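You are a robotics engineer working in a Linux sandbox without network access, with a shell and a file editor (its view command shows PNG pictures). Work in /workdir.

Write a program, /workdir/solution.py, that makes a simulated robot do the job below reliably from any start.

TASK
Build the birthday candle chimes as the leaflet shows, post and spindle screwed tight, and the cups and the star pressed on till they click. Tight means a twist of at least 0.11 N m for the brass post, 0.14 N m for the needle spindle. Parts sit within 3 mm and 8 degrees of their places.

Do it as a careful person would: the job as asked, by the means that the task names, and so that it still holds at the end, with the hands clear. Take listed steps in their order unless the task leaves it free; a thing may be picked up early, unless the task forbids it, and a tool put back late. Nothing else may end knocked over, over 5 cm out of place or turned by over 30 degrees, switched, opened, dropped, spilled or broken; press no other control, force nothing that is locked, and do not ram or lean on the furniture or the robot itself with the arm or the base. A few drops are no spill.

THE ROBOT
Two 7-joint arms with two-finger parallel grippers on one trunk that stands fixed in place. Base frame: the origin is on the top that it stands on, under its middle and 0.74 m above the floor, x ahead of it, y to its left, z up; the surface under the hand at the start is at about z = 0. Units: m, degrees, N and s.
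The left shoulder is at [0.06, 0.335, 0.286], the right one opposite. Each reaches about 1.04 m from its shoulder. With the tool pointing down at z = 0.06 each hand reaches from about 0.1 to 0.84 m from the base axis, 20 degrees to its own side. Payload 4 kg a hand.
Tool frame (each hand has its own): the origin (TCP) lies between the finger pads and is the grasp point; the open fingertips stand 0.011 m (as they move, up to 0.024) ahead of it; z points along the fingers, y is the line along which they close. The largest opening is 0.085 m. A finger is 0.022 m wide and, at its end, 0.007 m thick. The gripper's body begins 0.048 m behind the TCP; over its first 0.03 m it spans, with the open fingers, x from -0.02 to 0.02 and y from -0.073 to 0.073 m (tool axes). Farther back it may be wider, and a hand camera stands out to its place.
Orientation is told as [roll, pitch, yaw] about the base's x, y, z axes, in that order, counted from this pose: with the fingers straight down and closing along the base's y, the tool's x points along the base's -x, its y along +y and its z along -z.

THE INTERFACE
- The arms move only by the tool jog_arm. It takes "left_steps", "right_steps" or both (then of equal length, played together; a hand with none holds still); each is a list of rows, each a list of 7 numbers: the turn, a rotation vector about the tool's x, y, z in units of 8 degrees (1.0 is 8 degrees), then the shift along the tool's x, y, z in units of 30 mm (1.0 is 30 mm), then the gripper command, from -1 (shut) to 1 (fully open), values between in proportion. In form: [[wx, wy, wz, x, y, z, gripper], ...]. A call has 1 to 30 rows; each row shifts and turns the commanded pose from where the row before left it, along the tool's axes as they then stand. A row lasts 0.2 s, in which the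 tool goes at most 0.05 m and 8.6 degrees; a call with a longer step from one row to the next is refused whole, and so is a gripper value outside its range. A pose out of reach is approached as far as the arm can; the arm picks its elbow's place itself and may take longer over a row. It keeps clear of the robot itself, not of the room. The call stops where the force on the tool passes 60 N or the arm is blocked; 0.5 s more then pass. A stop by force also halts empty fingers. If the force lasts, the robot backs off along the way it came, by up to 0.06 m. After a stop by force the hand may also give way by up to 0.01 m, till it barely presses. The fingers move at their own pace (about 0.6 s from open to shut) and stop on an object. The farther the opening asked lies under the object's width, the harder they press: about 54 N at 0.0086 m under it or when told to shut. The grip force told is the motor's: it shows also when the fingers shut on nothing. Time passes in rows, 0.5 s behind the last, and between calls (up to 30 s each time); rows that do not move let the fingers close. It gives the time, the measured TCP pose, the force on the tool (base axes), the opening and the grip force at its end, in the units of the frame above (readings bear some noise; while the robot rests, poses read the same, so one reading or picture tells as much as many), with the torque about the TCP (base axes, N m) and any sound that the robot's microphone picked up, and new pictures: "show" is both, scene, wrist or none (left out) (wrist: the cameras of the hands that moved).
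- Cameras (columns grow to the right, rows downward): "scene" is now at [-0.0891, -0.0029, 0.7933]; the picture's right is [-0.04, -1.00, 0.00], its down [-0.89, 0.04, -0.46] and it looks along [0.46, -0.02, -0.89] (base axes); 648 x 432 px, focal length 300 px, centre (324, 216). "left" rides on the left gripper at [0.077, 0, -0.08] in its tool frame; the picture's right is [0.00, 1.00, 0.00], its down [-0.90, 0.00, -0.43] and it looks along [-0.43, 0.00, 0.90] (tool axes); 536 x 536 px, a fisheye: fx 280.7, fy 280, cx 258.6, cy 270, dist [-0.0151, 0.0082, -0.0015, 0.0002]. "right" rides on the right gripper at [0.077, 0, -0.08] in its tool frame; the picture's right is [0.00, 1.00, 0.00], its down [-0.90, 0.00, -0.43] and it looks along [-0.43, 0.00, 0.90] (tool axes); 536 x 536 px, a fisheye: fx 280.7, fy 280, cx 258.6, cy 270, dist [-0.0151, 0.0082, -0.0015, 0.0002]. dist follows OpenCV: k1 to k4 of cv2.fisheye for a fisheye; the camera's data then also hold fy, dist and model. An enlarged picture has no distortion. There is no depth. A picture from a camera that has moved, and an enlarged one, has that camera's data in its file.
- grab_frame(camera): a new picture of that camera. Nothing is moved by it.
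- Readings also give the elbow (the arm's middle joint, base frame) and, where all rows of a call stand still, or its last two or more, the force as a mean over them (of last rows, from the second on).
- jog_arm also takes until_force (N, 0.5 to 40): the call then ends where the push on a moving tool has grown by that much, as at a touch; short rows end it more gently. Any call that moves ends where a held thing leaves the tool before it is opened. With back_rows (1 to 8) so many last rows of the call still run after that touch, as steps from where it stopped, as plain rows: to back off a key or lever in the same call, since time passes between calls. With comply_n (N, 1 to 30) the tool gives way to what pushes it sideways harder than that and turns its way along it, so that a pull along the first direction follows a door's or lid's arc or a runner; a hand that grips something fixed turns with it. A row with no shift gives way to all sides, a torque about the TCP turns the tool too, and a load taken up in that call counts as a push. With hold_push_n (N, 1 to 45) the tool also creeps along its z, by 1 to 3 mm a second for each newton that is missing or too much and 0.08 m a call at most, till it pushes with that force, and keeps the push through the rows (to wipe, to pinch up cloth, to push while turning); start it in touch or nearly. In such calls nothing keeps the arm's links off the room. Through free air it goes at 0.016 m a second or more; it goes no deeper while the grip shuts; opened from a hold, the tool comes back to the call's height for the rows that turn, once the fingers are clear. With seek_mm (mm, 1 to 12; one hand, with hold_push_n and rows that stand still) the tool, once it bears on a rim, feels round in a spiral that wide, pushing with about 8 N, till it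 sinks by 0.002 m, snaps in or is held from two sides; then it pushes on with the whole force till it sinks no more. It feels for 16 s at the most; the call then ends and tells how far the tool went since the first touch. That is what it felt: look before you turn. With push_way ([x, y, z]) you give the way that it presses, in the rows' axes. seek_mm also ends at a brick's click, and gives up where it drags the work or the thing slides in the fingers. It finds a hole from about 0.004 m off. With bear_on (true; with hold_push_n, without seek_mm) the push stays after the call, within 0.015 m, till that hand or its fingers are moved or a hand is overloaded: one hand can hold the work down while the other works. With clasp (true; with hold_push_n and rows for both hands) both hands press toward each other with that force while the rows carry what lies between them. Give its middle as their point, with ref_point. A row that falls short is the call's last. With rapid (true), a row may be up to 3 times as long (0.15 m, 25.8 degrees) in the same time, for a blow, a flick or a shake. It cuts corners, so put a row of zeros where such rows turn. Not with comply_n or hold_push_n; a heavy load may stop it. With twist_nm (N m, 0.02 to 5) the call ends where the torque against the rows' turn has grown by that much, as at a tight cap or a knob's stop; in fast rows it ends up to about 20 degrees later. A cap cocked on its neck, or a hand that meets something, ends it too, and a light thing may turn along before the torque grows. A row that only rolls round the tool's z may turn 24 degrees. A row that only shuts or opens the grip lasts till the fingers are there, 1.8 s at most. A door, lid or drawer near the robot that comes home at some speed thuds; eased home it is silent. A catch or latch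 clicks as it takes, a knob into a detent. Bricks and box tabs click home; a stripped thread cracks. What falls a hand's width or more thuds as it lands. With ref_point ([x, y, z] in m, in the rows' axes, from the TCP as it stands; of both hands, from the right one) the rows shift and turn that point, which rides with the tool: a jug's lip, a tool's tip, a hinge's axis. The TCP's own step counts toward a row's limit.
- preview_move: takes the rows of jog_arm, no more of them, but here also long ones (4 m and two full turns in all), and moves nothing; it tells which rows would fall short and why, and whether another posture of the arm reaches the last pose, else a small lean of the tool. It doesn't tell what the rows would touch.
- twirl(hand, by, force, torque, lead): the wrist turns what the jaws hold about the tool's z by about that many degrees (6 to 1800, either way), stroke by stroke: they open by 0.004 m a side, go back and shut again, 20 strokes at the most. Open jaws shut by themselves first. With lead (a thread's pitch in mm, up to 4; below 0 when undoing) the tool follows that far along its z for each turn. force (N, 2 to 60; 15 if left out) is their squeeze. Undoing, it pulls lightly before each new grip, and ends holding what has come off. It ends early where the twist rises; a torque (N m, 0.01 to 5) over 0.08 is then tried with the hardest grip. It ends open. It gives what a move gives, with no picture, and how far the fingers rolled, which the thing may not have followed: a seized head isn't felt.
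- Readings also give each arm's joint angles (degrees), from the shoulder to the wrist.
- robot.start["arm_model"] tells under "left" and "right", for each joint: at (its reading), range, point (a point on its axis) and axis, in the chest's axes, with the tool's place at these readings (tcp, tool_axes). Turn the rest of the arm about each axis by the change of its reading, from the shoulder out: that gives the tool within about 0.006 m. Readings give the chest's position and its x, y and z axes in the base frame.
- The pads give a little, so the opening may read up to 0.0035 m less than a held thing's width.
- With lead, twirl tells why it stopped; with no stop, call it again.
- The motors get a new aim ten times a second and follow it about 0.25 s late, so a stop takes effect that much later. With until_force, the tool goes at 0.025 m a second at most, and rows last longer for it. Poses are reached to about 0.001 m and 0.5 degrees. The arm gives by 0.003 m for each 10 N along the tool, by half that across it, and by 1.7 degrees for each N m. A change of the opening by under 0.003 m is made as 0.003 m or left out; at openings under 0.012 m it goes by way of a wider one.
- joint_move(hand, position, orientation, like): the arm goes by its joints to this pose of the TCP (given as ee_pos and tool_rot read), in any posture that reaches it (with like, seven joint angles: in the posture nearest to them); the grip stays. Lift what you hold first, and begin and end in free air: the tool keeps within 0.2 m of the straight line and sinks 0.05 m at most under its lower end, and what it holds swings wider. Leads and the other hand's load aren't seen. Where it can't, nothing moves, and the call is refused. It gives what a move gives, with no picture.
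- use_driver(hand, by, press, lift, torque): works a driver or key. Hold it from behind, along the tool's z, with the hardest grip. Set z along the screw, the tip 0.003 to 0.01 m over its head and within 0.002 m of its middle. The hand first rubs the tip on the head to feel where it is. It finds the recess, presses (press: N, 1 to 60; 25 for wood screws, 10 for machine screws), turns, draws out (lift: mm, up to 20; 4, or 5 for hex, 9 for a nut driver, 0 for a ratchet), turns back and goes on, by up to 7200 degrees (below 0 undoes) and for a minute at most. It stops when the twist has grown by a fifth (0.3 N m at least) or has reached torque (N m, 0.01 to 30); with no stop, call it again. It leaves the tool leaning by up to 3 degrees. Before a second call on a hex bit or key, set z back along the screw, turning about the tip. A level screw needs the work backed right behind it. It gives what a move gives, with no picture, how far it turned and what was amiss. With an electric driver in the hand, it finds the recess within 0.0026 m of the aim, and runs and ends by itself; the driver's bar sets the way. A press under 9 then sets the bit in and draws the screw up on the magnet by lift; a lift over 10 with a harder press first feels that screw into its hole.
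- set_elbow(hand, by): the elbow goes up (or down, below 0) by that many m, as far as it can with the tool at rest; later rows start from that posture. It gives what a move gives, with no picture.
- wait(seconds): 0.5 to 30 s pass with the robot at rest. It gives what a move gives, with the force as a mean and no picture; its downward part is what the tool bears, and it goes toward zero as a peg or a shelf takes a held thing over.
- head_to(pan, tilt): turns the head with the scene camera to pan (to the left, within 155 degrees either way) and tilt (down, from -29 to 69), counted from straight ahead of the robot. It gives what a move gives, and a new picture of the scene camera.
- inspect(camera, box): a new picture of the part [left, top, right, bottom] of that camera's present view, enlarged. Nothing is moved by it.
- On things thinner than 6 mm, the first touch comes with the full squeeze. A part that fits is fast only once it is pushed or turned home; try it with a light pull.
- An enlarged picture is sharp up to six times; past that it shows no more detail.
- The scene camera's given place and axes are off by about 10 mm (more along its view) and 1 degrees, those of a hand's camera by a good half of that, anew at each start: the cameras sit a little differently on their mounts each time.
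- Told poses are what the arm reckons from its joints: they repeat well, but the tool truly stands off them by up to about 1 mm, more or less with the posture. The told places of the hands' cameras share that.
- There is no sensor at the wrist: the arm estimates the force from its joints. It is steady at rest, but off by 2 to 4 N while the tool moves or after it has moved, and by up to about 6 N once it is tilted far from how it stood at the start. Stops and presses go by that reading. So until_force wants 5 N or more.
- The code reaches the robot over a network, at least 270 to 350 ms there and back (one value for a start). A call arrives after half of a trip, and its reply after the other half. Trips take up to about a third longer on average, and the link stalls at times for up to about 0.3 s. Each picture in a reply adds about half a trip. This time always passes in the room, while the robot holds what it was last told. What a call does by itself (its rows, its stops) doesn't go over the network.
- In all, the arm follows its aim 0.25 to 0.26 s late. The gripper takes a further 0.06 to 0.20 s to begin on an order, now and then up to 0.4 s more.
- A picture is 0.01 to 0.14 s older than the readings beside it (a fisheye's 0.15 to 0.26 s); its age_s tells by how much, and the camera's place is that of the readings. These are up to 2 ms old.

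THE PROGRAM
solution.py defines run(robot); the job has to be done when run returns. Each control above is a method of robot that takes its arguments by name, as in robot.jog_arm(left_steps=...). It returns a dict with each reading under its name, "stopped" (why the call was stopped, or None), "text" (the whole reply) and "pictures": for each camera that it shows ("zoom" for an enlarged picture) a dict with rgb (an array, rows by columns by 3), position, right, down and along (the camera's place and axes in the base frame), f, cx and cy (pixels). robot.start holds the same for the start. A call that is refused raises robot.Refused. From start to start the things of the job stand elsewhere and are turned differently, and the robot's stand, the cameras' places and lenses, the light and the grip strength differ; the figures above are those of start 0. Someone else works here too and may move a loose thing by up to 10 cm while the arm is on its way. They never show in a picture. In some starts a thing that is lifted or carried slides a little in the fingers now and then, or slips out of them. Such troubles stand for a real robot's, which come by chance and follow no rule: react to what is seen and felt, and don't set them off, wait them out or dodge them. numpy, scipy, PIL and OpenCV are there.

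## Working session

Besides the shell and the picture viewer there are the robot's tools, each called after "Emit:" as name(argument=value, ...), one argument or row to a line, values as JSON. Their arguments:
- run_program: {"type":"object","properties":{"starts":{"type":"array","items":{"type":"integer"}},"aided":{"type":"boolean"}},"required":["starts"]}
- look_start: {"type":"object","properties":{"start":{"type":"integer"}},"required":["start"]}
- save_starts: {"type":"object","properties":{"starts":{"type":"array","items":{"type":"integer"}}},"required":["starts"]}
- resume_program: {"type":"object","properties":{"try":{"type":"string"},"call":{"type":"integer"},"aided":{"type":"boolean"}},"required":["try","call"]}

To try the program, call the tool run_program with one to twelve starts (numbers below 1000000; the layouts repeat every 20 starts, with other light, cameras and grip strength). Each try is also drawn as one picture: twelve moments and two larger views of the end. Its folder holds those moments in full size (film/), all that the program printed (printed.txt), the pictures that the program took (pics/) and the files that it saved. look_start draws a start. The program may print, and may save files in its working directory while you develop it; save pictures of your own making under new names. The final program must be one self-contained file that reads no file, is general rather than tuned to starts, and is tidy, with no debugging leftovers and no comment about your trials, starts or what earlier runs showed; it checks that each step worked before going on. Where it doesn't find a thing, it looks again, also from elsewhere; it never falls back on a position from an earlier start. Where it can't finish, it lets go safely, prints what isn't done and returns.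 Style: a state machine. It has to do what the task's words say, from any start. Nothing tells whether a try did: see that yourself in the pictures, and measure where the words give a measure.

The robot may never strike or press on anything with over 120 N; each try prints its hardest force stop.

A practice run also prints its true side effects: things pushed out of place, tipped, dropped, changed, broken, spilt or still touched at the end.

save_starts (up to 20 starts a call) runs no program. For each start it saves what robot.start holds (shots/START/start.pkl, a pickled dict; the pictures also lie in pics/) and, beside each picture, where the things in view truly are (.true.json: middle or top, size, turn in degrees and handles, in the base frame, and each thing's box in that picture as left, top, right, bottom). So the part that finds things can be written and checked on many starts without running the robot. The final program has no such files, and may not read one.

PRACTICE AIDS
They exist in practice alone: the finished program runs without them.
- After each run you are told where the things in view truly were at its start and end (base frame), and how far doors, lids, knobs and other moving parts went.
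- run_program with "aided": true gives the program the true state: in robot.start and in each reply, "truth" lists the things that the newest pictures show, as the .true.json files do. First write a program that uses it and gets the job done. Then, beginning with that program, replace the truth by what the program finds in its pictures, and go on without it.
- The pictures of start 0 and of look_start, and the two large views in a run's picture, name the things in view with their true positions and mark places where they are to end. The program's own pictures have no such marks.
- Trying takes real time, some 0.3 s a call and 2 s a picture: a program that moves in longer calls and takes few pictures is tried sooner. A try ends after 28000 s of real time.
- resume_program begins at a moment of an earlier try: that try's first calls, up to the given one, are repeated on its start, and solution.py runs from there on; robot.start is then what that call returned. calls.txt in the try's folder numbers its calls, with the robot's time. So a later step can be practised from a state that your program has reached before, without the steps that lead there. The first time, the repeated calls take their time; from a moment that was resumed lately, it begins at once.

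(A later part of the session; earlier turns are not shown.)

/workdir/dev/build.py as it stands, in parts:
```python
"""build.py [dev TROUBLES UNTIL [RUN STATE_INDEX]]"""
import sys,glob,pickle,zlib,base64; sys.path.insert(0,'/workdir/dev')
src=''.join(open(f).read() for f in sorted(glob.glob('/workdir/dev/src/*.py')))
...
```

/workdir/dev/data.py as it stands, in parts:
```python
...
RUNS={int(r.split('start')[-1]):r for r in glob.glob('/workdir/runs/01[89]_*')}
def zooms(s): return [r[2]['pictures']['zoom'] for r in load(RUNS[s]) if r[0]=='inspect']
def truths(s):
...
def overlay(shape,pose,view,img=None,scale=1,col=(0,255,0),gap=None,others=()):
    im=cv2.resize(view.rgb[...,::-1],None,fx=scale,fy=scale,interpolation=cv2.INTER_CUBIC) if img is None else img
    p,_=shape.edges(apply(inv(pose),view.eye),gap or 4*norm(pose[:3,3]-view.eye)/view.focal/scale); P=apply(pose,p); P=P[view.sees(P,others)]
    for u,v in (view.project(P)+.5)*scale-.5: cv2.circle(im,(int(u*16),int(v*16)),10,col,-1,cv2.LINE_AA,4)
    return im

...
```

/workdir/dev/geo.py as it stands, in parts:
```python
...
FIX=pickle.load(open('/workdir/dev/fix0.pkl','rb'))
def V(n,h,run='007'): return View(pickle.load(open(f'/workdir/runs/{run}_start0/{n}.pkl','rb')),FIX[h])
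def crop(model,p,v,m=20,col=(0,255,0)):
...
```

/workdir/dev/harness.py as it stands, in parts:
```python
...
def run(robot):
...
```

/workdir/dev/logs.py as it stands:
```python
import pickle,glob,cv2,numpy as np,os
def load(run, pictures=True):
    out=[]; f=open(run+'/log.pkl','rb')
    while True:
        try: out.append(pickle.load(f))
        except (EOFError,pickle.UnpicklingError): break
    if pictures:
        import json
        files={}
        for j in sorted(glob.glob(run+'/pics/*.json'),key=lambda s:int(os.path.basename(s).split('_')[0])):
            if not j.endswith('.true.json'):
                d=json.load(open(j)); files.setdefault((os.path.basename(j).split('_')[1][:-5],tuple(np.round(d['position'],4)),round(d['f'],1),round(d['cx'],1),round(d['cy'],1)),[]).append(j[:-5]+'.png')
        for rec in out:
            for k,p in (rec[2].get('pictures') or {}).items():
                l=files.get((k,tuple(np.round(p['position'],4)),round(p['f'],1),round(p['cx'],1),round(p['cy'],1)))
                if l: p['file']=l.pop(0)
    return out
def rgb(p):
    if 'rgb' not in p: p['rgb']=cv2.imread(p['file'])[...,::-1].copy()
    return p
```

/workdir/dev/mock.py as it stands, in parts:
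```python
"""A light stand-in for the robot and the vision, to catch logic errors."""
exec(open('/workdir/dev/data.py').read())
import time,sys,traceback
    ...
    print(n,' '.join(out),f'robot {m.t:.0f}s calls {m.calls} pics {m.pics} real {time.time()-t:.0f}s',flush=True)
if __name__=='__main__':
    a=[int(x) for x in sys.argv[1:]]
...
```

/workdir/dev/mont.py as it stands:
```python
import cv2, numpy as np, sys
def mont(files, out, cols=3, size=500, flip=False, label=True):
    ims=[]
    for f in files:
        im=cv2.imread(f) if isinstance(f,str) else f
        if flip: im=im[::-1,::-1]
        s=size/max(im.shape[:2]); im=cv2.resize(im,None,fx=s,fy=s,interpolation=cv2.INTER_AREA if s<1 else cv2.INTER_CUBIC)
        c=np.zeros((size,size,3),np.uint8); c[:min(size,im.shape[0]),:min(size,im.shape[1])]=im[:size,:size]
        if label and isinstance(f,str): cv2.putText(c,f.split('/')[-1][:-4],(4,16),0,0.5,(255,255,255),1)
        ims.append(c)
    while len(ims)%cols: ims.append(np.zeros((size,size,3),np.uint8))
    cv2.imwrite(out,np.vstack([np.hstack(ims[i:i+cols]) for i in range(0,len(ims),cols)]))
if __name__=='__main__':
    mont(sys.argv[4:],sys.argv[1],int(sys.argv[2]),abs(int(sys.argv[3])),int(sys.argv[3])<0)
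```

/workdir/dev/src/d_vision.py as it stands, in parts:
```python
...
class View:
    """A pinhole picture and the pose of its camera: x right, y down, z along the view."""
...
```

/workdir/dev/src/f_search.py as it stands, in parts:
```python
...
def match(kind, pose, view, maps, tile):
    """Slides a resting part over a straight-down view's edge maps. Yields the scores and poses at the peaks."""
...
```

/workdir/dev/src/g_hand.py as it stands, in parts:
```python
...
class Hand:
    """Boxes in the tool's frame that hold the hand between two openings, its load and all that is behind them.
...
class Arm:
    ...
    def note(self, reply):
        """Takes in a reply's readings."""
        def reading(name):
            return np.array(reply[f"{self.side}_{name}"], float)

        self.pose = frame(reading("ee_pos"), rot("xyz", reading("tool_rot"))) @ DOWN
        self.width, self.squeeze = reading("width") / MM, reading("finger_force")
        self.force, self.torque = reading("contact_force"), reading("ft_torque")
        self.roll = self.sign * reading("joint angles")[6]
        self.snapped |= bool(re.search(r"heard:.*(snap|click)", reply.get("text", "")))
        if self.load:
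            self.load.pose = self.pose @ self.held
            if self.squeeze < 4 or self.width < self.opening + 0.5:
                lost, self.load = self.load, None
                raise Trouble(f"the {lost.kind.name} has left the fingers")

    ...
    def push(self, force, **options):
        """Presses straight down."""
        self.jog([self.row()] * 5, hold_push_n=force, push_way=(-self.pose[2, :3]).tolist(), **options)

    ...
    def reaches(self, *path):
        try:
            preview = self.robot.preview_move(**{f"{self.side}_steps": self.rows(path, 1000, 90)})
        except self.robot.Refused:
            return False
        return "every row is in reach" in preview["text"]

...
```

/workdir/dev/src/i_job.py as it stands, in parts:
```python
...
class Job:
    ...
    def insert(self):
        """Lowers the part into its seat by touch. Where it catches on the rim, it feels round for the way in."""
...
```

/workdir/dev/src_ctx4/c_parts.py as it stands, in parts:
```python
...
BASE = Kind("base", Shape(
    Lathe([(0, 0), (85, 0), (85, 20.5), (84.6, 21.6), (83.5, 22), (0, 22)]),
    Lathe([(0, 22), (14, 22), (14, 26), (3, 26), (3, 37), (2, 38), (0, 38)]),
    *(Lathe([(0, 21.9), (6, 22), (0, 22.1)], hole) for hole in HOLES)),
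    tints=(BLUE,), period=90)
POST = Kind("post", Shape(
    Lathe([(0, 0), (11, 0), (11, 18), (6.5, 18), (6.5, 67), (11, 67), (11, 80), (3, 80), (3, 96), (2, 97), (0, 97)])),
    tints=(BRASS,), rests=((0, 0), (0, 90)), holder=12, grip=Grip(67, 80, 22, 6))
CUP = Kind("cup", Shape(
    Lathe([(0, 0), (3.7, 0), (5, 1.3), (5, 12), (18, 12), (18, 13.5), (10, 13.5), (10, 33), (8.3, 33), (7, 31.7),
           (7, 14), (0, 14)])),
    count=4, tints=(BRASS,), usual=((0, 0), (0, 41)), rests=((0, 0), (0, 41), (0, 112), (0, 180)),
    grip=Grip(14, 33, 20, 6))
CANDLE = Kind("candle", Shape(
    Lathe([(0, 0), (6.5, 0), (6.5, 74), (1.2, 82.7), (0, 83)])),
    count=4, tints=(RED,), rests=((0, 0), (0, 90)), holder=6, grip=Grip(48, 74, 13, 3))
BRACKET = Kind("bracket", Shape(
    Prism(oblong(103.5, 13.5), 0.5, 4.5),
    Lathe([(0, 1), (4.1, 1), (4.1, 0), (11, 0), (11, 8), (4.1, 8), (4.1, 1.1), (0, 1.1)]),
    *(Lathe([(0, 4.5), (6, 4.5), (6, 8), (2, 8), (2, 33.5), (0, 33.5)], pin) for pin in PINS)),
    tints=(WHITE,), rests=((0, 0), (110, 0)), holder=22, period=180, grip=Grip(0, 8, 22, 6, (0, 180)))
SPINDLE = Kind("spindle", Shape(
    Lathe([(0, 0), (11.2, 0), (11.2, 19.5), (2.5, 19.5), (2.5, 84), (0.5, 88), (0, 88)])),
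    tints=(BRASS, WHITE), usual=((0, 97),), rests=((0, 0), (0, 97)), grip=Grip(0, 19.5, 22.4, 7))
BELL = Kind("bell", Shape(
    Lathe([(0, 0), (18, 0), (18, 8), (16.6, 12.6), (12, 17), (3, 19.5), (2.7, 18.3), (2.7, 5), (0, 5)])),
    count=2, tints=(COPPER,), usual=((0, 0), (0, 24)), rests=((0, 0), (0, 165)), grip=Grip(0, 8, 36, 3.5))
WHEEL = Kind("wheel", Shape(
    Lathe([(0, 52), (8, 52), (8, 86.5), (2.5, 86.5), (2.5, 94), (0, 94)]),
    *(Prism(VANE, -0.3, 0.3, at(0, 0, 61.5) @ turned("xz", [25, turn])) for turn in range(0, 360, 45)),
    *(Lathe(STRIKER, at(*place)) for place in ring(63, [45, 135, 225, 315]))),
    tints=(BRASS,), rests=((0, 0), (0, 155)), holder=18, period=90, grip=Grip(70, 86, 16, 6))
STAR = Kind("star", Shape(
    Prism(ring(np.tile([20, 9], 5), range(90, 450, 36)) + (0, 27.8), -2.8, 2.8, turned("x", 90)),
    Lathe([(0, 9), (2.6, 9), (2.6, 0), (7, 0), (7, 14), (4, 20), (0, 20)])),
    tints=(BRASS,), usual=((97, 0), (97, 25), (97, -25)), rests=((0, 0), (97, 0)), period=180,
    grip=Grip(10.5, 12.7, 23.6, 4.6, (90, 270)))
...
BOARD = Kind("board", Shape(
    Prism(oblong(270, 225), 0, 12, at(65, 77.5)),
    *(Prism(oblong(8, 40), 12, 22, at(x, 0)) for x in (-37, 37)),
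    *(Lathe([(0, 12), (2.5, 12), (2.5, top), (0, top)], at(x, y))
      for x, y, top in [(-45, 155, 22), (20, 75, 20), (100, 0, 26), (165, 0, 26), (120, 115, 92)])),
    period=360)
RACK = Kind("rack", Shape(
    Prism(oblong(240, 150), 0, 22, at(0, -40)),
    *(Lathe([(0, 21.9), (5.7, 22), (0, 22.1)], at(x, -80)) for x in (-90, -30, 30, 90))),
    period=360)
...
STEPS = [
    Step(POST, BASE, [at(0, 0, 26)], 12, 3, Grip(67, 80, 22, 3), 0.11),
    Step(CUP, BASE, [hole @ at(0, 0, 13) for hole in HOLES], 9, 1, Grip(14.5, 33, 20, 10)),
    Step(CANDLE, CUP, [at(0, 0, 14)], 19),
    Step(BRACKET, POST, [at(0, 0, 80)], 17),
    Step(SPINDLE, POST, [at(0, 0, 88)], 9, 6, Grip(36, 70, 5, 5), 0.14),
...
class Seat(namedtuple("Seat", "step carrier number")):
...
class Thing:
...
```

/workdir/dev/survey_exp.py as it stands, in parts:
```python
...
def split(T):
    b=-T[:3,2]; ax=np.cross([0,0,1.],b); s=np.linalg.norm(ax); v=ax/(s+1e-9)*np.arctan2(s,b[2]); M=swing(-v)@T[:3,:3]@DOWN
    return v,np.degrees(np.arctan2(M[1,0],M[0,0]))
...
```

```bash
cd /workdir; cut -c1-150 runs/020_start0/trace.txt
```

```text
    0 #0   l calibrate         cpu 7.8 bas0.86 bas0.84 bas0.71 bas0.70 bas0.86 bas0.85 bas0.71 -> SURVEY
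   63 #34  r survey            cpu49.2 spi0.67 sta0.85 sta0.85 sta0.68 sta0.86 sta0.86 sta0.85 -> CHOOSE
   88 #60  r choose   post     cpu 0.0  -> FIND
   88 #60  r find     post     cpu 2.5 pos0.84 pos0.84 pos0.84 pos0.85 pos0.85 pos0.85 pos0.85 -> PLAN
  122 #65  r plan     post     cpu 2.3 cost 0.0 -> APPROACH
  122 #67  r approach post     cpu 1.0 pos0.75 pos0.74 pos0.70 pos0.70 pos0.83 -> PICK
  134 #71  r pick     post     cpu 0.0  -> CARRY
  143 #74  r carry    post     cpu 0.4 bas0.82 -> INSERT
  146 #77  r insert   post     cpu 0.5 pos0.85 pos0.86 bas0.82 -> CHECK
  159 #85  r check    post     cpu 0.2 pos0.81 -> CHOOSE
  159 #86  r choose   post     cpu 0.0  -> SCREW
  159 #86  r screw    post     cpu 0.5 pos0.82 -> TIGHTEN
  236 #117 r tighten  post     cpu 0.8 pos0.83 -> CHOOSE
  261 #133 l choose   cup      cpu 0.1  -> FIND
  267 #135 l find     cup      cpu 2.5 cup0.60 cup0.74 cup0.74 cup0.74 cup0.75 cup0.75 cup0.75 -> PLAN
  273 #140 r plan     cup      cpu 1.6 cost 0.2 -> APPROACH
  285 #144 r approach cup      cpu 1.6 cup0.53 cup0.51 cup0.50 cup0.78 -> PICK
  294 #148 r pick     cup      cpu 0.0  -> CARRY
  303 #151 r carry    cup      cpu 0.4 bas0.90 -> INSERT
  307 #154 r insert   cup      cpu 0.8 cup0.84 cup0.84 bas0.86 -> CHECK
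  320 #162 r check    cup      cpu 0.5 cup0.78 -> CHOOSE
  320 #163 r choose   cup      cpu 0.0  -> PRESS
  320 #163 r press    cup      cpu 0.5 cup0.80 -> TROUBLE the right hand did not get there: it fell short
  342 #174 r recover  cup      cpu 0.0  -> CHOOSE
  345 #176 l choose   cup      cpu 0.1  -> FIND
  350 #178 l find     cup      cpu 2.6 cup0.54 cup0.78 cup0.78 cup0.78 cup0.77 cup0.77 cup0.77 -> PLAN
  355 #183 l plan     cup      cpu 1.0 cost 2.1 -> APPROACH
  355 #185 l approach cup      cpu 1.6 cup0.61 cup0.61 cup0.56 cup0.89 -> PICK
  368 #189 l pick     cup      cpu 0.0  -> CARRY
  377 #192 l carry    cup      cpu 0.5 bas0.71 -> INSERT
  383 #195 l insert   cup      cpu 0.8 cup0.83 cup0.83 bas0.64 -> CHECK
  395 #202 l check    cup      cpu 0.3 cup0.87 -> CHOOSE
  395 #203 l choose   cup      cpu 0.0  -> PRESS
  395 #203 l press    cup      cpu 0.6 cup0.78 -> TROUBLE the left hand did not get there: it fell short
  417 #214 l recover  cup      cpu 0.0  -> CHOOSE
  420 #216 l choose   cup      cpu 0.0  -> FIND
  420 #216 l find     cup      cpu 3.3 cup0.27 cup0.76 cup0.76 cup0.77 cup0.76 cup0.76 cup0.76 -> PLAN
  426 #221 l plan     cup      cpu 1.1 cost 4.6 -> APPROACH
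  426 #223 l approach cup      cpu 1.6 cup0.77 cup0.76 cup0.61 cup0.78 -> PICK
  437 #226 l pick     cup      cpu 0.0  -> CARRY
  446 #229 l carry    cup      cpu 0.4 bas0.72 -> INSERT
  451 #232 l insert   cup      cpu 0.8 cup0.85 cup0.84 bas0.61 -> CHECK
  482 #241 l check    cup      cpu 0.3 cup0.89 -> CHOOSE
  482 #242 l choose   cup      cpu 0.0  -> PRESS
  482 #242 l press    cup      cpu 0.6 cup0.81 -> TROUBLE the left hand did not get there: it fell short
  502 #252 l recover  cup      cpu 0.0  -> CHOOSE
  506 #254 l choose   cup      cpu 0.0  -> FIND
  506 #254 l find     cup      cpu 3.4 cup0.64 cup0.73 cup0.73 cup0.73 cup0.74 cup0.74 cup0.74 -> PLAN
  510 #259 l plan     cup      cpu 1.6 cost 1.1 -> APPROACH
  510 #261 l approach cup      cpu 1.3 cup0.72 cup0.71 cup0.52 cup0.82 -> PICK
  521 #265 l pick     cup      cpu 0.0  -> CARRY
  530 #268 l carry    cup      cpu 0.4 bas0.87 -> INSERT
  534 #271 l insert   cup      cpu 0.7 cup0.85 cup0.86 bas0.83 -> CHECK
  548 #279 l check    cup      cpu 0.4 cup0.79 -> CHOOSE
  548 #280 l choose   cup      cpu 0.0  -> PRESS
  548 #280 r press    cup      cpu 0.7 cup0.79 -> TROUBLE the right hand did not get there: it fell short
  577 #293 r recover  cup      cpu 0.0  -> CHOOSE
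  581 #295 l choose   candle   cpu 0.1  -> FIND
  588 #297 l find     candle   cpu 1.8 can0.12 can0.14 can0.20 can0.81 can0.44 can0.56 can0.69 -> PLAN
  591 #302 l plan     candle   cpu 1.8 cost 0.1 -> APPROACH
  591 #304 l approach candle   cpu 0.8 can0.79 can0.36 can0.34 can0.75 can0.84 -> PICK
  601 #308 l pick     candle   cpu 0.0  -> CARRY
  610 #311 l carry    candle   cpu 0.4 bas0.87 -> INSERT
  615 #314 l insert   candle   cpu 0.5 can0.80 can0.83 cup0.73 -> CHECK
  629 #322 l check    candle   cpu 0.1 can0.87 -> CHOOSE
  629 #323 l choose   candle   cpu 0.0  -> FIND
  629 #323 l find     candle   cpu 1.8 can0.52 can0.53 can0.67 can0.80 can0.49 can0.54 can0.68 -> PLAN
  635 #328 l plan     candle   cpu 1.6 cost 0.3 -> APPROACH
  635 #330 l approach candle   cpu 0.7 can0.76 can0.33 can0.48 can0.57 can0.82 -> PICK
  645 #334 l pick     candle   cpu 0.0  -> CARRY
  653 #337 l carry    candle   cpu 0.4 bas0.73 -> INSERT
  659 #340 l insert   candle   cpu 0.6 can0.80 can0.81 cup0.82 -> CHECK
  674 #348 l check    candle   cpu 0.1 can0.78 -> CHOOSE
  674 #349 l choose   candle   cpu 0.0  -> FIND
  674 #349 l find     candle   cpu 1.0 can0.43 can0.12 can0.12 can0.79 can0.45 can0.13 can0.14 -> PLAN
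  680 #354 l plan     candle   cpu 1.9 cost 0.1 -> APPROACH
  680 #356 l approach candle   cpu 0.6 can0.78 can0.36 can0.62 can0.71 can0.88 -> PICK
  689 #360 l pick     candle   cpu 0.0  -> CARRY
  697 #363 l carry    candle   cpu 0.3 bas0.93 -> INSERT
  701 #366 l insert   candle   cpu 0.6 can0.77 can0.79 cup0.76 -> CHECK
  714 #373 l check    candle   cpu 0.1 can0.84 -> CHOOSE
  714 #374 l choose   candle   cpu 0.0  -> FIND
  714 #374 l find     candle   cpu 1.0 can0.42 can0.14 can0.12 can0.79 can0.45 can0.43 can0.12 -> PLAN
  718 #379 l plan     candle   cpu 1.5 cost 0.4 -> APPROACH
  718 #381 l approach candle   cpu 0.5 can0.81 can0.33 can0.33 can0.72 can0.86 -> PICK
  728 #385 l pick     candle   cpu 0.0  -> CARRY
  736 #388 l carry    candle   cpu 0.3 bas0.73 -> INSERT
  740 #391 l insert   candle   cpu 0.4 can0.80 can0.82 cup0.79 -> CHECK
  754 #399 l check    candle   cpu 0.1 can0.87 -> CHOOSE
  754 #400 r choose   bracket  cpu 0.1  -> FIND
  761 #402 r find     bracket  cpu 2.8 bra0.58 bra0.49 bra0.67 bra0.74 bra0.47 bra0.48 bra0.68 -> PLAN
  766 #407 l plan     bracket  cpu 0.9 cost 1.5 -> APPROACH
  776 #411 l approach bracket  cpu 1.3 bra0.62 bra0.35 bra0.34 bra0.56 bra0.59 -> PICK
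  785 #415 l pick     bracket  cpu 0.0  -> CARRY
  795 #418 l carry    bracket  cpu 0.4 bas0.86 -> INSERT
  798 #421 l insert   bracket  cpu 0.6 bra0.66 bra0.67 pos0.86 -> CHECK
  812 #429 l check    bracket  cpu 0.2 bra0.62 -> CHOOSE
  812 #430 r choose   spindle  cpu 0.1  -> FIND
  817 #432 r find     spindle  cpu 2.5 spi0.38 spi0.79 spi0.69 spi0.69 spi0.79 spi0.69 spi0.67 -> PLAN
  822 #437 l plan     spindle  cpu 1.6 cost 6.5 -> APPROACH
  832 #441 l approach spindle  cpu 0.9 spi0.62 spi0.62 spi0.59 spi0.59 -> PICK
  843 #446 l pick     spindle  cpu 0.0  -> CARRY
  852 #449 l carry    spindle  cpu 0.4 bas0.79 -> INSERT
  862 #453 l insert   spindle  cpu 0.5 spi0.55 spi0.55 pos0.69 -> CHECK
  879 #462 l check    spindle  cpu 0.2 spi0.61 -> CHOOSE
  879 #463 l choose   spindle  cpu 0.0  -> SCREW
  879 #463 l screw    spindle  cpu 0.9 spi0.57 -> TIGHTEN
 1024 #519 l tighten  spindle  cpu 1.1 spi0.60 -> CHOOSE
 1052 #536 r choose   bell     cpu 0.2  -> FIND
 1059 #538 r find     bell     cpu 2.2 bel0.83 bel0.77 bel0.76 bel0.57 bel0.78 bel0.76 bel0.59 -> PLAN
 1066 #543 l plan     bell     cpu 1.2 cost 1.1 -> APPROACH
 1077 #547 l approach bell     cpu 1.0 bel0.71 bel0.70 bel0.26 bel0.74 -> PICK
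 1086 #551 l pick     bell     cpu 0.0  -> CARRY
 1095 #554 l carry    bell     cpu 0.5 bas0.91 -> INSERT
 1101 #557 l insert   bell     cpu 0.6 bel0.75 bel0.74 bra0.63 -> CHECK
 1117 #565 l check    bell     cpu 0.2 bel0.75 -> CHOOSE
 1117 #566 r choose   bell     cpu 0.1  -> FIND
 1123 #568 r find     bell     cpu 1.4 bel0.78 bel0.73 bel0.73 bel0.40 bel0.74 bel0.73 bel0.50 -> PLAN
 1128 #573 r plan     bell     cpu 0.9 cost 1.6 -> APPROACH
 1128 #575 r approach bell     cpu 0.6 bel0.70 bel0.66 bel0.32 bel0.85 -> PICK
 1138 #579 r pick     bell     cpu 0.0  -> CARRY
 1146 #582 r carry    bell     cpu 0.4 bas0.90 -> INSERT
 1152 #585 r insert   bell     cpu 0.5 bel0.75 bel0.76 bra0.77 -> CHECK
 1167 #593 r check    bell     cpu 0.2 bel0.89 -> CHOOSE
 1167 #594 r choose   wheel    cpu 0.0  -> FIND
 1167 #594 r find     wheel    cpu 3.5 whe0.89 whe0.50 whe0.46 whe0.89 whe0.88 whe0.50 whe0.45 -> PLAN
 1173 #599 r plan     wheel    cpu 3.4 cost 0.3 -> APPROACH
 1173 #601 r approach wheel    cpu 2.2 whe0.69 whe0.69 whe0.32 whe0.16 whe0.73 -> PICK
 1187 #605 r pick     wheel    cpu 0.0  -> CARRY
 1196 #608 r carry    wheel    cpu 0.6 bas0.80 -> INSERT
 1203 #611 r insert   wheel    cpu 0.7 whe0.68 whe0.68 spi0.69 -> CHECK
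 1218 #619 r check    wheel    cpu 1.0 whe0.71 whe0.21 whe0.18 -> CHOOSE
 1218 #620 r choose   star     cpu 0.0  -> FIND
 1218 #620 r find     star     cpu 3.1 sta0.62 sta0.87 sta0.87 sta0.76 sta0.85 sta0.85 sta0.75 -> PLAN
 1223 #625 r plan     star     cpu 2.3 cost 5.5 -> APPROACH
 1223 #627 r approach star     cpu 1.2 sta0.82 sta0.82 sta0.59 sta0.79 -> PICK
 1239 #631 r pick     star     cpu 0.0  -> CARRY
 1248 #634 r carry    star     cpu 1.5 bas0.00 bas0.47 bas0.73 -> INSERT
 1274 #646 r insert   star     cpu 1.1 sta0.81 sta0.82 whe0.83 whe0.83 whe0.27 -> CHECK
 1285 #654 r check    star     cpu 0.7 sta0.82 sta0.82 sta0.82 -> CHOOSE
 1285 #655 r choose   star     cpu 0.0  -> PRESS
 1285 #655 r press    star     cpu 1.0 sta0.75 sta0.75 sta0.75 -> TROUBLE the right hand did not get there: it fell short
```

View /workdir/runs/020_start0/film.png

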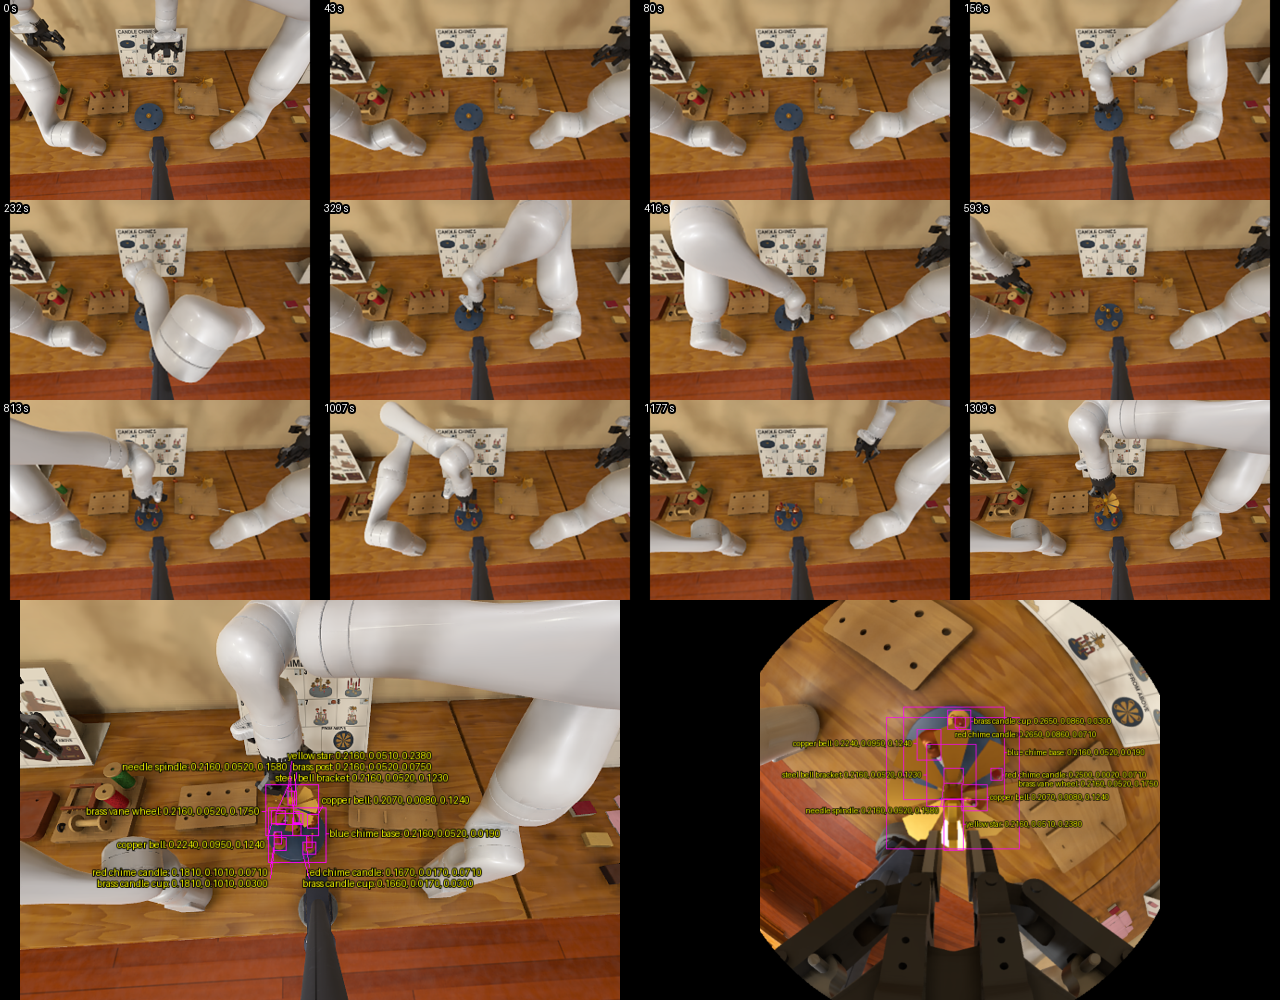

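```bash
cd /workdir; cat > dev/calls.py <<'E'
"""calls.py RUN first last [t]"""
import sys,glob,re; sys.path.insert(0,'/workdir/dev')
from logs import load
import numpy as np
np.set_printoptions(suppress=True,linewidth=200)
def find(run): return glob.glob(f'/workdir/runs/{run}*')[0] if '_' not in run else glob.glob(f'/workdir/runs/*_start{run.split("_")[1]}')[-1] if run[0]=='_' else f'/workdir/runs/{run}'
def calls(run):
    out=[]
    for r in load(find(run),False):
        if r[0][0]!='#': out.append(r)
    return out
if __name__=='__main__':
    C=calls(sys.argv[1]); a,b=map(int,sys.argv[2:4])
    for n in range(a,min(b+1,len(C))):
        name,args,r=C[n][:3]; h=args.get('hand') or args.get('camera') or ('left' if 'left_steps' in args else 'right')
        rows=np.array(args.get(h+'_steps',np.zeros((0,7)))); opts={k:(np.round(v,2).tolist()) for k,v in args.items() if not k.endswith('steps') and k not in('hand','camera','box','push_way')}
        s=f'{n} {name[:7]} {h[0]} '
        if len(rows): s+=f'{len(rows)}r d={np.round(rows[:,3:6].sum(0)*30,1).tolist()} w={np.round(rows[:,:3].sum(0)*8,1).tolist()} g{(rows[-1,6]+1)*42.5:.1f} '
        s+=str(opts or '').replace("'","")
        if h+'_ee_pos' in r: s+=f" t{r['time']:.0f} p={np.round(np.array(r[h+'_ee_pos'])*1e3,1).tolist()} r={r[h+'_tool_rot']} F={r[h+'_contact_force']} Tz={r[h+'_ft_torque'][2]} w{r[h+'_width']*1e3:.1f}/{r[h+'_finger_force']:.0f}"
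        if r.get('stopped'): s+=' STOP '+r['stopped'][:70]
        if 'refused' in r: s+=' REFUSED '+r['refused'][:200]
        m=re.search('heard:.*',r.get('text','')); s+=' '+m.group(0)[:60] if m else ''
        if name=='preview_move': s+=r.get('text','')[:40 if 'every row' in r.get('text','') else 260].replace('\n',' ')
        print(s.replace(', ',' '))
        if len(sys.argv)>4: print('    ',' | '.join(l for l in r.get('text','').split('\n') if not re.match(r'(left|right|chest|head|time)',l))[:500])
E
python3 dev/calls.py 020_start0 152 176 t
```

```text
152 preview r 10r d=[-220.8 -51.1 -107.8] w=[0.1 -0.0 8.8] g14.0 every row is in reach
     every row is in reach
153 jog_arm r 12r d=[-220.8 -51.1 -107.8] w=[0.1 -0.0 8.8] g14.0  t307 p=[252.6 0.7 176.5] r=[0.0 0.2 -64.2] F=[0.4 3.0 -2.2] Tz=0.02 w20.0/27
     
154 inspect r 
     1.78 times; it has an f, cx and cy of its own
155 jog_arm r 7r d=[-0.4 0.0 100.4] w=[0.0 -0.0 -0.0] g14.0  t311 p=[252.0 1.2 75.9] r=[0.0 0.2 -64.2] F=[0.3 2.1 -1.6] Tz=0.0 w20.0/26
     
156 inspect r 
     3.38 times; it has an f, cx and cy of its own
157 inspect r 
     1.04 times; it has an f, cx and cy of its own
158 jog_arm r 2r d=[0.7 -1.3 12.5] w=[-0.5 -0.5 -0.0] g14.0  t314 p=[250.9 0.7 63.4] r=[0.4 -0.1 -64.1] F=[-0.4 2.2 -0.5] Tz=-0.08 w20.0/26
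     
159 jog_arm r 1r d=[0.7 -0.0 0.0] w=[-0.1 -0.2 0.1] g14.0  t315 p=[250.9 2.2 63.4] r=[0.6 -0.8 -64.7] F=[-0.5 3.0 -1.1] Tz=-0.02 w20.0/26
     
160 jog_arm r 11r d=[-0.5 -0.8 15.0] w=[0.1 0.5 -0.5] g14.0 {until_force: 6} t318 p=[250.3 1.1 53.5] r=[0.3 -0.2 -64.1] F=[-0.9 1.1 0.0] Tz=0.0 w20.0/27 STOP stopped in row 10 (right hand): the force on the tool changed by as mu
     stopped in row 10 (right hand): the force on the tool changed by as much as was asked; the commanded pose now lies on the row's line, as far along as the tool got
161 jog_arm r 1r d=[0.0 0.0 0.0] w=[0.0 0.0 0.0] g29.0  t319 p=[250.3 1.1 53.4] r=[0.3 -0.2 -64.1] F=[-1.4 1.6 -0.5] Tz=-0.01 w28.8/0
     
162 jog_arm r 3r d=[-0.0 0.0 -35.0] w=[-0.0 -0.0 0.0] g29.0  t320 p=[249.6 1.7 89.0] r=[0.4 -0.1 -64.1] F=[-0.3 3.3 -0.7] Tz=-0.07 w28.8/0
     
163 inspect r 
     4.35 times; it has an f, cx and cy of its own
164 preview r 3r d=[-0.9 1.1 2.0] w=[0.4 0.1 -9.9] g29.0 every row is in reach
     every row is in reach
165 jog_arm r 5r d=[-1.0 1.1 2.0] w=[0.4 0.1 -9.9] g29.0  t324 p=[250.8 0.5 86.4] r=[0.0 -0.1 -54.2] F=[-0.8 2.1 -0.1] Tz=-0.07 w28.8/0
     
166 inspect r 
     4.27 times; it has an f, cx and cy of its own
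167 jog_arm r 14r d=[0.4 -0.1 34.4] w=[-0.0 0.1 -0.0] g29.0 {until_force: 8} t329 p=[250.9 1.0 51.9] r=[0.0 -0.1 -54.2] F=[-0.6 0.7 0.8] Tz=-0.01 w28.8/0
     
168 jog_arm r 1r d=[0.0 0.0 0.0] w=[0.0 0.0 0.0] g10.0  t330 p=[251.0 1.2 52.3] r=[0.0 -0.1 -54.2] F=[-0.8 0.7 0.9] Tz=-0.01 w20.0/50
     
169 jog_arm r 5r d=[0.0 0.0 0.0] w=[0.0 0.0 0.0] g10.0 {hold_push_n: 12} t332 p=[251.0 1.2 52.1] r=[0.1 -0.1 -54.2] F=[-1.9 -1.3 10.4] Tz=-0.03 w20.0/49
     
170 jog_arm r 5r d=[0.0 0.0 0.0] w=[0.0 0.0 0.0] g10.0 {hold_push_n: 22} t334 p=[251.1 1.2 52.0] r=[0.0 -0.1 -54.2] F=[-2.9 -3.9 22.1] Tz=0.0 w20.0/49
     
171 jog_arm r 5r d=[0.0 0.0 0.0] w=[0.0 0.0 0.0] g10.0 {hold_push_n: 32} t336 p=[251.1 1.2 51.7] r=[0.0 0.0 -54.2] F=[-3.9 -5.9 31.6] Tz=0.03 w20.0/49
     
172 jog_arm r 5r d=[0.0 0.0 0.0] w=[0.0 0.0 0.0] g10.0 {hold_push_n: 45} t338 p=[250.8 0.9 50.6] r=[0.0 0.0 -54.3] F=[-5.1 -10.4 44.3] Tz=0.02 w19.6/49 heard: snap
     heard: snap
173 jog_arm r 1r d=[0.0 0.0 0.0] w=[0.0 0.0 0.0] g28.6  t340 p=[250.3 0.5 50.6] r=[0.0 -0.1 -54.5] F=[-0.4 0.5 -0.3] Tz=-0.06 w28.4/0
     
174 jog_arm r 3r d=[-0.0 0.0 -35.0] w=[-0.0 -0.0 -0.0] g28.6  t342 p=[250.9 1.3 67.7] r=[0.1 0.0 -54.0] F=[-0.3 0.0 -1.1] Tz=-0.07 w28.4/0
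     
175 wait r {seconds: 1} t343 p=[250.7 1.1 67.4] r=[0.1 0.0 -54.0] F=[-0.2 0.0 -1.0] Tz=-0.07 w28.4/0
     
176 jog_arm r 3r d=[0.0 -0.0 -35.0] w=[0.0 -0.0 0.0] g28.6  t345 p=[251.0 0.9 103.1] r=[0.1 0.0 -54.0] F=[0.4 0.4 -0.7] Tz=-0.07 w28.4/0
     
```

```bash
cd /workdir; tail -18 runs/020_start3/trace.txt | cut -c1-130; python3 dev/calls.py 020_start3 160 182 | grep -v inspect | cut -c1-230
```

```text
  277 #150 r pick     cup      cpu 0.0  -> CARRY
  286 #153 r carry    cup      cpu 0.3 bas0.93 -> INSERT
  290 #156 r insert   cup      cpu 0.7 cup0.83 cup0.84 bas0.86 -> CHECK
  302 #164 r check    cup      cpu 0.3 cup0.90 -> CHOOSE
  302 #165 r choose   cup      cpu 0.0  -> PRESS
  302 #165 r press    cup      cpu 0.3  -> TROUBLE the right hand did not get there: stopped in row 4 (right hand): the force on t
  306 #168 r recover  cup      cpu 0.0  -> CHOOSE
  309 #170 r choose   cup      cpu 0.0  -> PRESS
  309 #170 r press    cup      cpu 0.3  -> TROUBLE the right hand did not get there: stopped in row 2 (right hand): the arm was bl
  311 #172 r recover  cup      cpu 0.0  -> CHOOSE
  314 #174 r choose   cup      cpu 0.0  -> PRESS
  314 #174 r press    cup      cpu 0.3  -> TROUBLE the right hand did not get there: stopped in row 2 (right hand): the arm was bl
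  316 #176 r recover  cup      cpu 0.0  -> CHOOSE
  319 #178 r choose   cup      cpu 0.0  -> PRESS
  319 #178 r press    cup      cpu 0.2  -> TROUBLE the right hand did not get there: stopped in row 2 (right hand): the arm was bl
  320 #180 r recover  cup      cpu 0.0  -> CHOOSE
  323 #182 r choose   cup      cpu 0.0  -> PRESS
  323 #182 r press    cup      cpu 1.0 cup0.83 -> TROUBLE the right hand did not get there: it fell short
160 jog_arm r 2r d=[-12.8 1.0 2.4] w=[0.1 -0.5 0.2] g14.0  t296 p=[266.7 0.3 56.5] r=[-0.4 74.4 -25.4] F=[-0.9 -1.7 -2.1] Tz=-0.19 w19.7/24
161 jog_arm r 1r d=[0.3 0.3 0.3] w=[-0.2 0.2 0.0] g14.0  t297 p=[266.8 0.2 56.6] r=[-0.4 74.4 -25.4] F=[-1.0 -1.5 -1.9] Tz=-0.18 w19.7/24
162 jog_arm r 10r d=[-14.2 0.3 4.5] w=[-0.2 0.2 0.0] g14.0 {until_force: 6} t300 p=[266.7 0.7 46.7] r=[0.3 74.8 -25.1] F=[-0.6 -0.7 0.8] Tz=-0.21 w19.7/24 STOP stopped in row 10 (right hand): the force on the tool changed by as mu
163 jog_arm r 1r d=[0.0 0.0 0.0] w=[0.0 0.0 0.0] g28.7  t301 p=[266.7 0.7 46.6] r=[0.2 74.8 -25.1] F=[-0.4 -0.7 -0.6] Tz=-0.19 w28.7/0
164 jog_arm r 3r d=[-0.0 0.0 -35.0] w=[-0.0 0.0 -0.0] g28.7  t302 p=[297.2 -13.8 55.6] r=[0.4 74.7 -24.9] F=[1.0 -0.3 -0.4] Tz=-0.03 w28.7/0
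166 jog_arm r 1r d=[0.0 0.0 0.0] w=[0.0 0.0 0.0] g29.0  t304 p=[296.5 -13.6 55.5] r=[0.3 74.8 -25.1] F=[0.9 -0.3 -0.3] Tz=-0.01 w28.7/0
167 preview r 11r d=[248.2 6.6 156.2] w=[14.1 -73.0 -21.6] g29.0 every row is in reach
168 jog_arm r 27r d=[253.7 8.2 153.1] w=[14.1 -73.0 -21.6] g29.0  t306 p=[348.1 -34.1 78.7] r=[2.5 74.4 -22.3] F=[0.7 -0.6 0.2] Tz=-0.19 w28.7/0 STOP stopped in row 4 (right hand): the force on the tool passed its limit 
169 wait r {seconds: 1} t308 p=[348.4 -34.6 78.7] r=[2.5 74.4 -22.5] F=[0.7 -0.7 0.0] Tz=-0.21 w28.7/0
170 jog_arm r 3r d=[-0.0 0.0 -35.0] w=[0.0 0.0 0.0] g29.0  t309 p=[346.5 -36.0 84.2] r=[1.6 75.2 -22.5] F=[1.6 -0.8 -0.7] Tz=-0.15 w28.7/0 STOP stopped in row 3 (right hand): the arm was blocked (hand on something 
171 preview r 12r d=[254.5 13.9 204.9] w=[13.6 -73.6 -20.1] g29.0 every row is in reach
172 jog_arm r 28r d=[261.1 15.8 200.6] w=[13.6 -73.6 -20.1] g29.0  t311 p=[346.0 -37.5 88.6] r=[0.9 75.9 -22.7] F=[0.3 -0.3 0.2] Tz=-0.17 w28.7/0 STOP stopped in row 2 (right hand): the arm was blocked (hand on something 
173 wait r {seconds: 1} t313 p=[346.4 -37.7 88.8] r=[1.0 75.8 -22.6] F=[0.3 -0.4 0.2] Tz=-0.19 w28.7/0
174 jog_arm r 3r d=[-0.0 -0.0 -35.0] w=[0.0 0.0 -0.0] g29.0  t314 p=[346.7 -38.5 90.0] r=[0.8 75.9 -22.7] F=[-0.7 -0.7 0.2] Tz=-0.24 w28.7/0 STOP stopped in row 2 (right hand): the arm was blocked (hand on something 
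175 preview r 12r d=[267.9 15.9 225.4] w=[13.2 -74.4 -19.7] g29.0 every row is in reach
176 jog_arm r 29r d=[274.7 17.7 221.1] w=[13.2 -74.4 -19.7] g29.0  t316 p=[347.9 -39.0 92.0] r=[1.0 76.1 -22.3] F=[-1.4 -0.5 -0.1] Tz=-0.29 w28.7/0 STOP stopped in row 2 (right hand): the arm was blocked (hand on something 
177 wait r {seconds: 1} t317 p=[348.0 -39.0 92.1] r=[1.0 76.1 -22.4] F=[-1.3 -0.5 0.0] Tz=-0.28 w28.7/0
178 jog_arm r 3r d=[-0.0 0.0 -35.0] w=[0.0 0.0 0.0] g29.0  t319 p=[346.3 -40.9 96.3] r=[-0.3 76.8 -23.2] F=[-0.1 -0.4 -0.9] Tz=-0.29 w28.7/0 STOP stopped in row 2 (right hand): the arm was blocked (hand on something 
179 preview r 12r d=[261.0 17.6 231.5] w=[12.8 -75.4 -19.3] g29.0 every row is in reach
180 jog_arm r 29r d=[267.9 19.4 227.2] w=[12.8 -75.4 -19.3] g29.0  t320 p=[344.7 -42.6 100.2] r=[-1.5 77.5 -23.9] F=[-0.6 0.0 0.0] Tz=-0.25 w28.7/0 STOP stopped in row 2 (right hand): the arm was blocked (hand on something 
181 wait r {seconds: 1} t322 p=[345.6 -42.3 100.1] r=[-1.2 77.4 -23.6] F=[-0.2 -0.4 -0.2] Tz=-0.26 w28.7/0
182 jog_arm r 3r d=[0.0 0.0 -35.0] w=[-0.0 -0.0 0.0] g29.0  t323 p=[343.8 -44.4 104.7] r=[-2.4 78.2 -24.1] F=[0.4 -0.9 0.1] Tz=-0.29 w28.7/0 STOP stopped in row 2 (right hand): the arm was blocked (hand on something 
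```

```bash
cd /workdir; cat > dev/view.py <<'E'
"""view.py RUN out first last : overlays of the best fit of each kind on the pictures of those calls"""
exec(open('/workdir/dev/data.py').read())
from calls import find
KINDS={k.name:k for k in (BASE,BRACKET,WHEEL,POST,CANDLE,BELL,CUP,SPINDLE,STAR,BOARD,RACK)}
class Log:
    def __init__(s,run):
        s.dir=find(run); s.calls=[]; s.views={}; s.states=[]; cards=None
        for name,args,r,*_ in load(s.dir):
            if name=='#view': s.views[r['number']]=r
            elif name=='#state':
                cards=r['snap']['cards'] if r['snap']['cards'] is not None else cards; r['snap']['cards']=cards; s.states.append(r)
            else: s.calls.append((name,args,r))
    def view(s,n):
        v=s.views[n]; V=View(rgb(s.calls[n][2]['pictures']['zoom'])['rgb'],v['pose'],v['focal'],v['centre'],[(Hand(v['width'],v['width']),v['tool'])]); V.number=n; return V
    def state(s,n): return next(q for q in s.states if q['calls'][0]<n<=q['calls'][1])
    def before(s,n): return [q for q in s.states if q['calls'][1]<n][-1]
    def things(s,n):
        q=s.before(n)['snap']; T=[Thing(KINDS[k],p,None,f,b) for k,p,_,f,b in q['things']]
        for t,(_,_,seat,_,_) in zip(T,q['things']): t.seat=seat and Seat(STEPS[seat[0]],T[seat[1]],seat[2])
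        return T
    def picture(s,n):
        v=s.view(n); im=v.rgb[...,::-1].copy(); best={}
        for k,e,p,sc,ns in s.state(n)['fits']:
            if n in ns and (k not in best or sc>=best[k][1] or s.state(n)['name']=='approach'): best[k]=(p,sc)
        for k,(p,sc) in best.items(): overlay(KINDS[k].shape,p,v,im,gap=7*norm(p[:3,3]-v.eye)/v.focal)
        cv2.putText(im,f"{n} {s.state(n)['name']} "+' '.join(f'{k}{sc:.2f}' for k,(p,sc) in best.items()),(4,18),0,0.6,(255,255,255),2); return im
if __name__=='__main__':
    L=Log(sys.argv[1]); ns=[int(x) for x in sys.argv[3:]]; ns=[n for n in L.views if ns[0]<=n<=ns[1]] if len(ns)==2 else ns
    mont([L.picture(n) for n in ns],sys.argv[2],min(len(ns),4 if len(ns)>6 else 3),400 if len(ns)>6 else 500)
E
python3 dev/calls.py 020_start3 168 168 t | cut -c1-700; python3 - <<'E'
import sys; sys.path.insert(0,'/workdir/dev')
from calls import calls
C=calls('020_start3')
for n in (160,164,168,170): r=C[n][2]; print(n,r['right_joint angles'],r['right_elbow'],r['right_ee_pos'])
E
ls runs/020_start3/film; python3 dev/mont.py /tmp/o.png 2 800 $(ls runs/020_start3/film/* | tail -4)
```

```text
168 jog_arm r 27r d=[253.7 8.2 153.1] w=[14.1 -73.0 -21.6] g29.0  t306 p=[348.1 -34.1 78.7] r=[2.5 74.4 -22.3] F=[0.7 -0.6 0.2] Tz=-0.19 w28.7/0 STOP stopped in row 4 (right hand): the force on the tool passed its limit 
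     the right wrist leant on something, up to 57 N | hardest press of base, trunk or arm so far: 52 N | stops so far: 1, the hardest at 60 N | stopped in row 4 (right hand): the force on the tool passed its limit at 60 N (the readings are from after the stop); the commanded pose is now the measured one
160 [19.9, 70.4, -5.3, 86.8, -42.5, 87.4, 160.1] [0.434, -0.2008, 0.4281] [0.2667, 0.0003, 0.0565]
164 [17.3, 71.9, -5.1, 81.5, -40.4, 91.3, 158.6] [0.443, -0.216, 0.4171] [0.2972, -0.0138, 0.0556]
168 [13.8, 72.2, -5.9, 72.2, -37.2, 99.2, 154.3] [0.4499, -0.24, 0.415] [0.3481, -0.0341, 0.0787]
170 [13.3, 72.3, -7.1, 71.9, -36.2, 100.0, 153.3] [0.451, -0.2431, 0.415] [0.3465, -0.036, 0.0842]
00_0s.png
01_19s.png
02_40s.png
03_59s.png
04_76s.png
05_121s.png
06_146s.png
07_181s.png
08_221s.png
09_261s.png
10_309s.png
11_354s.png
```

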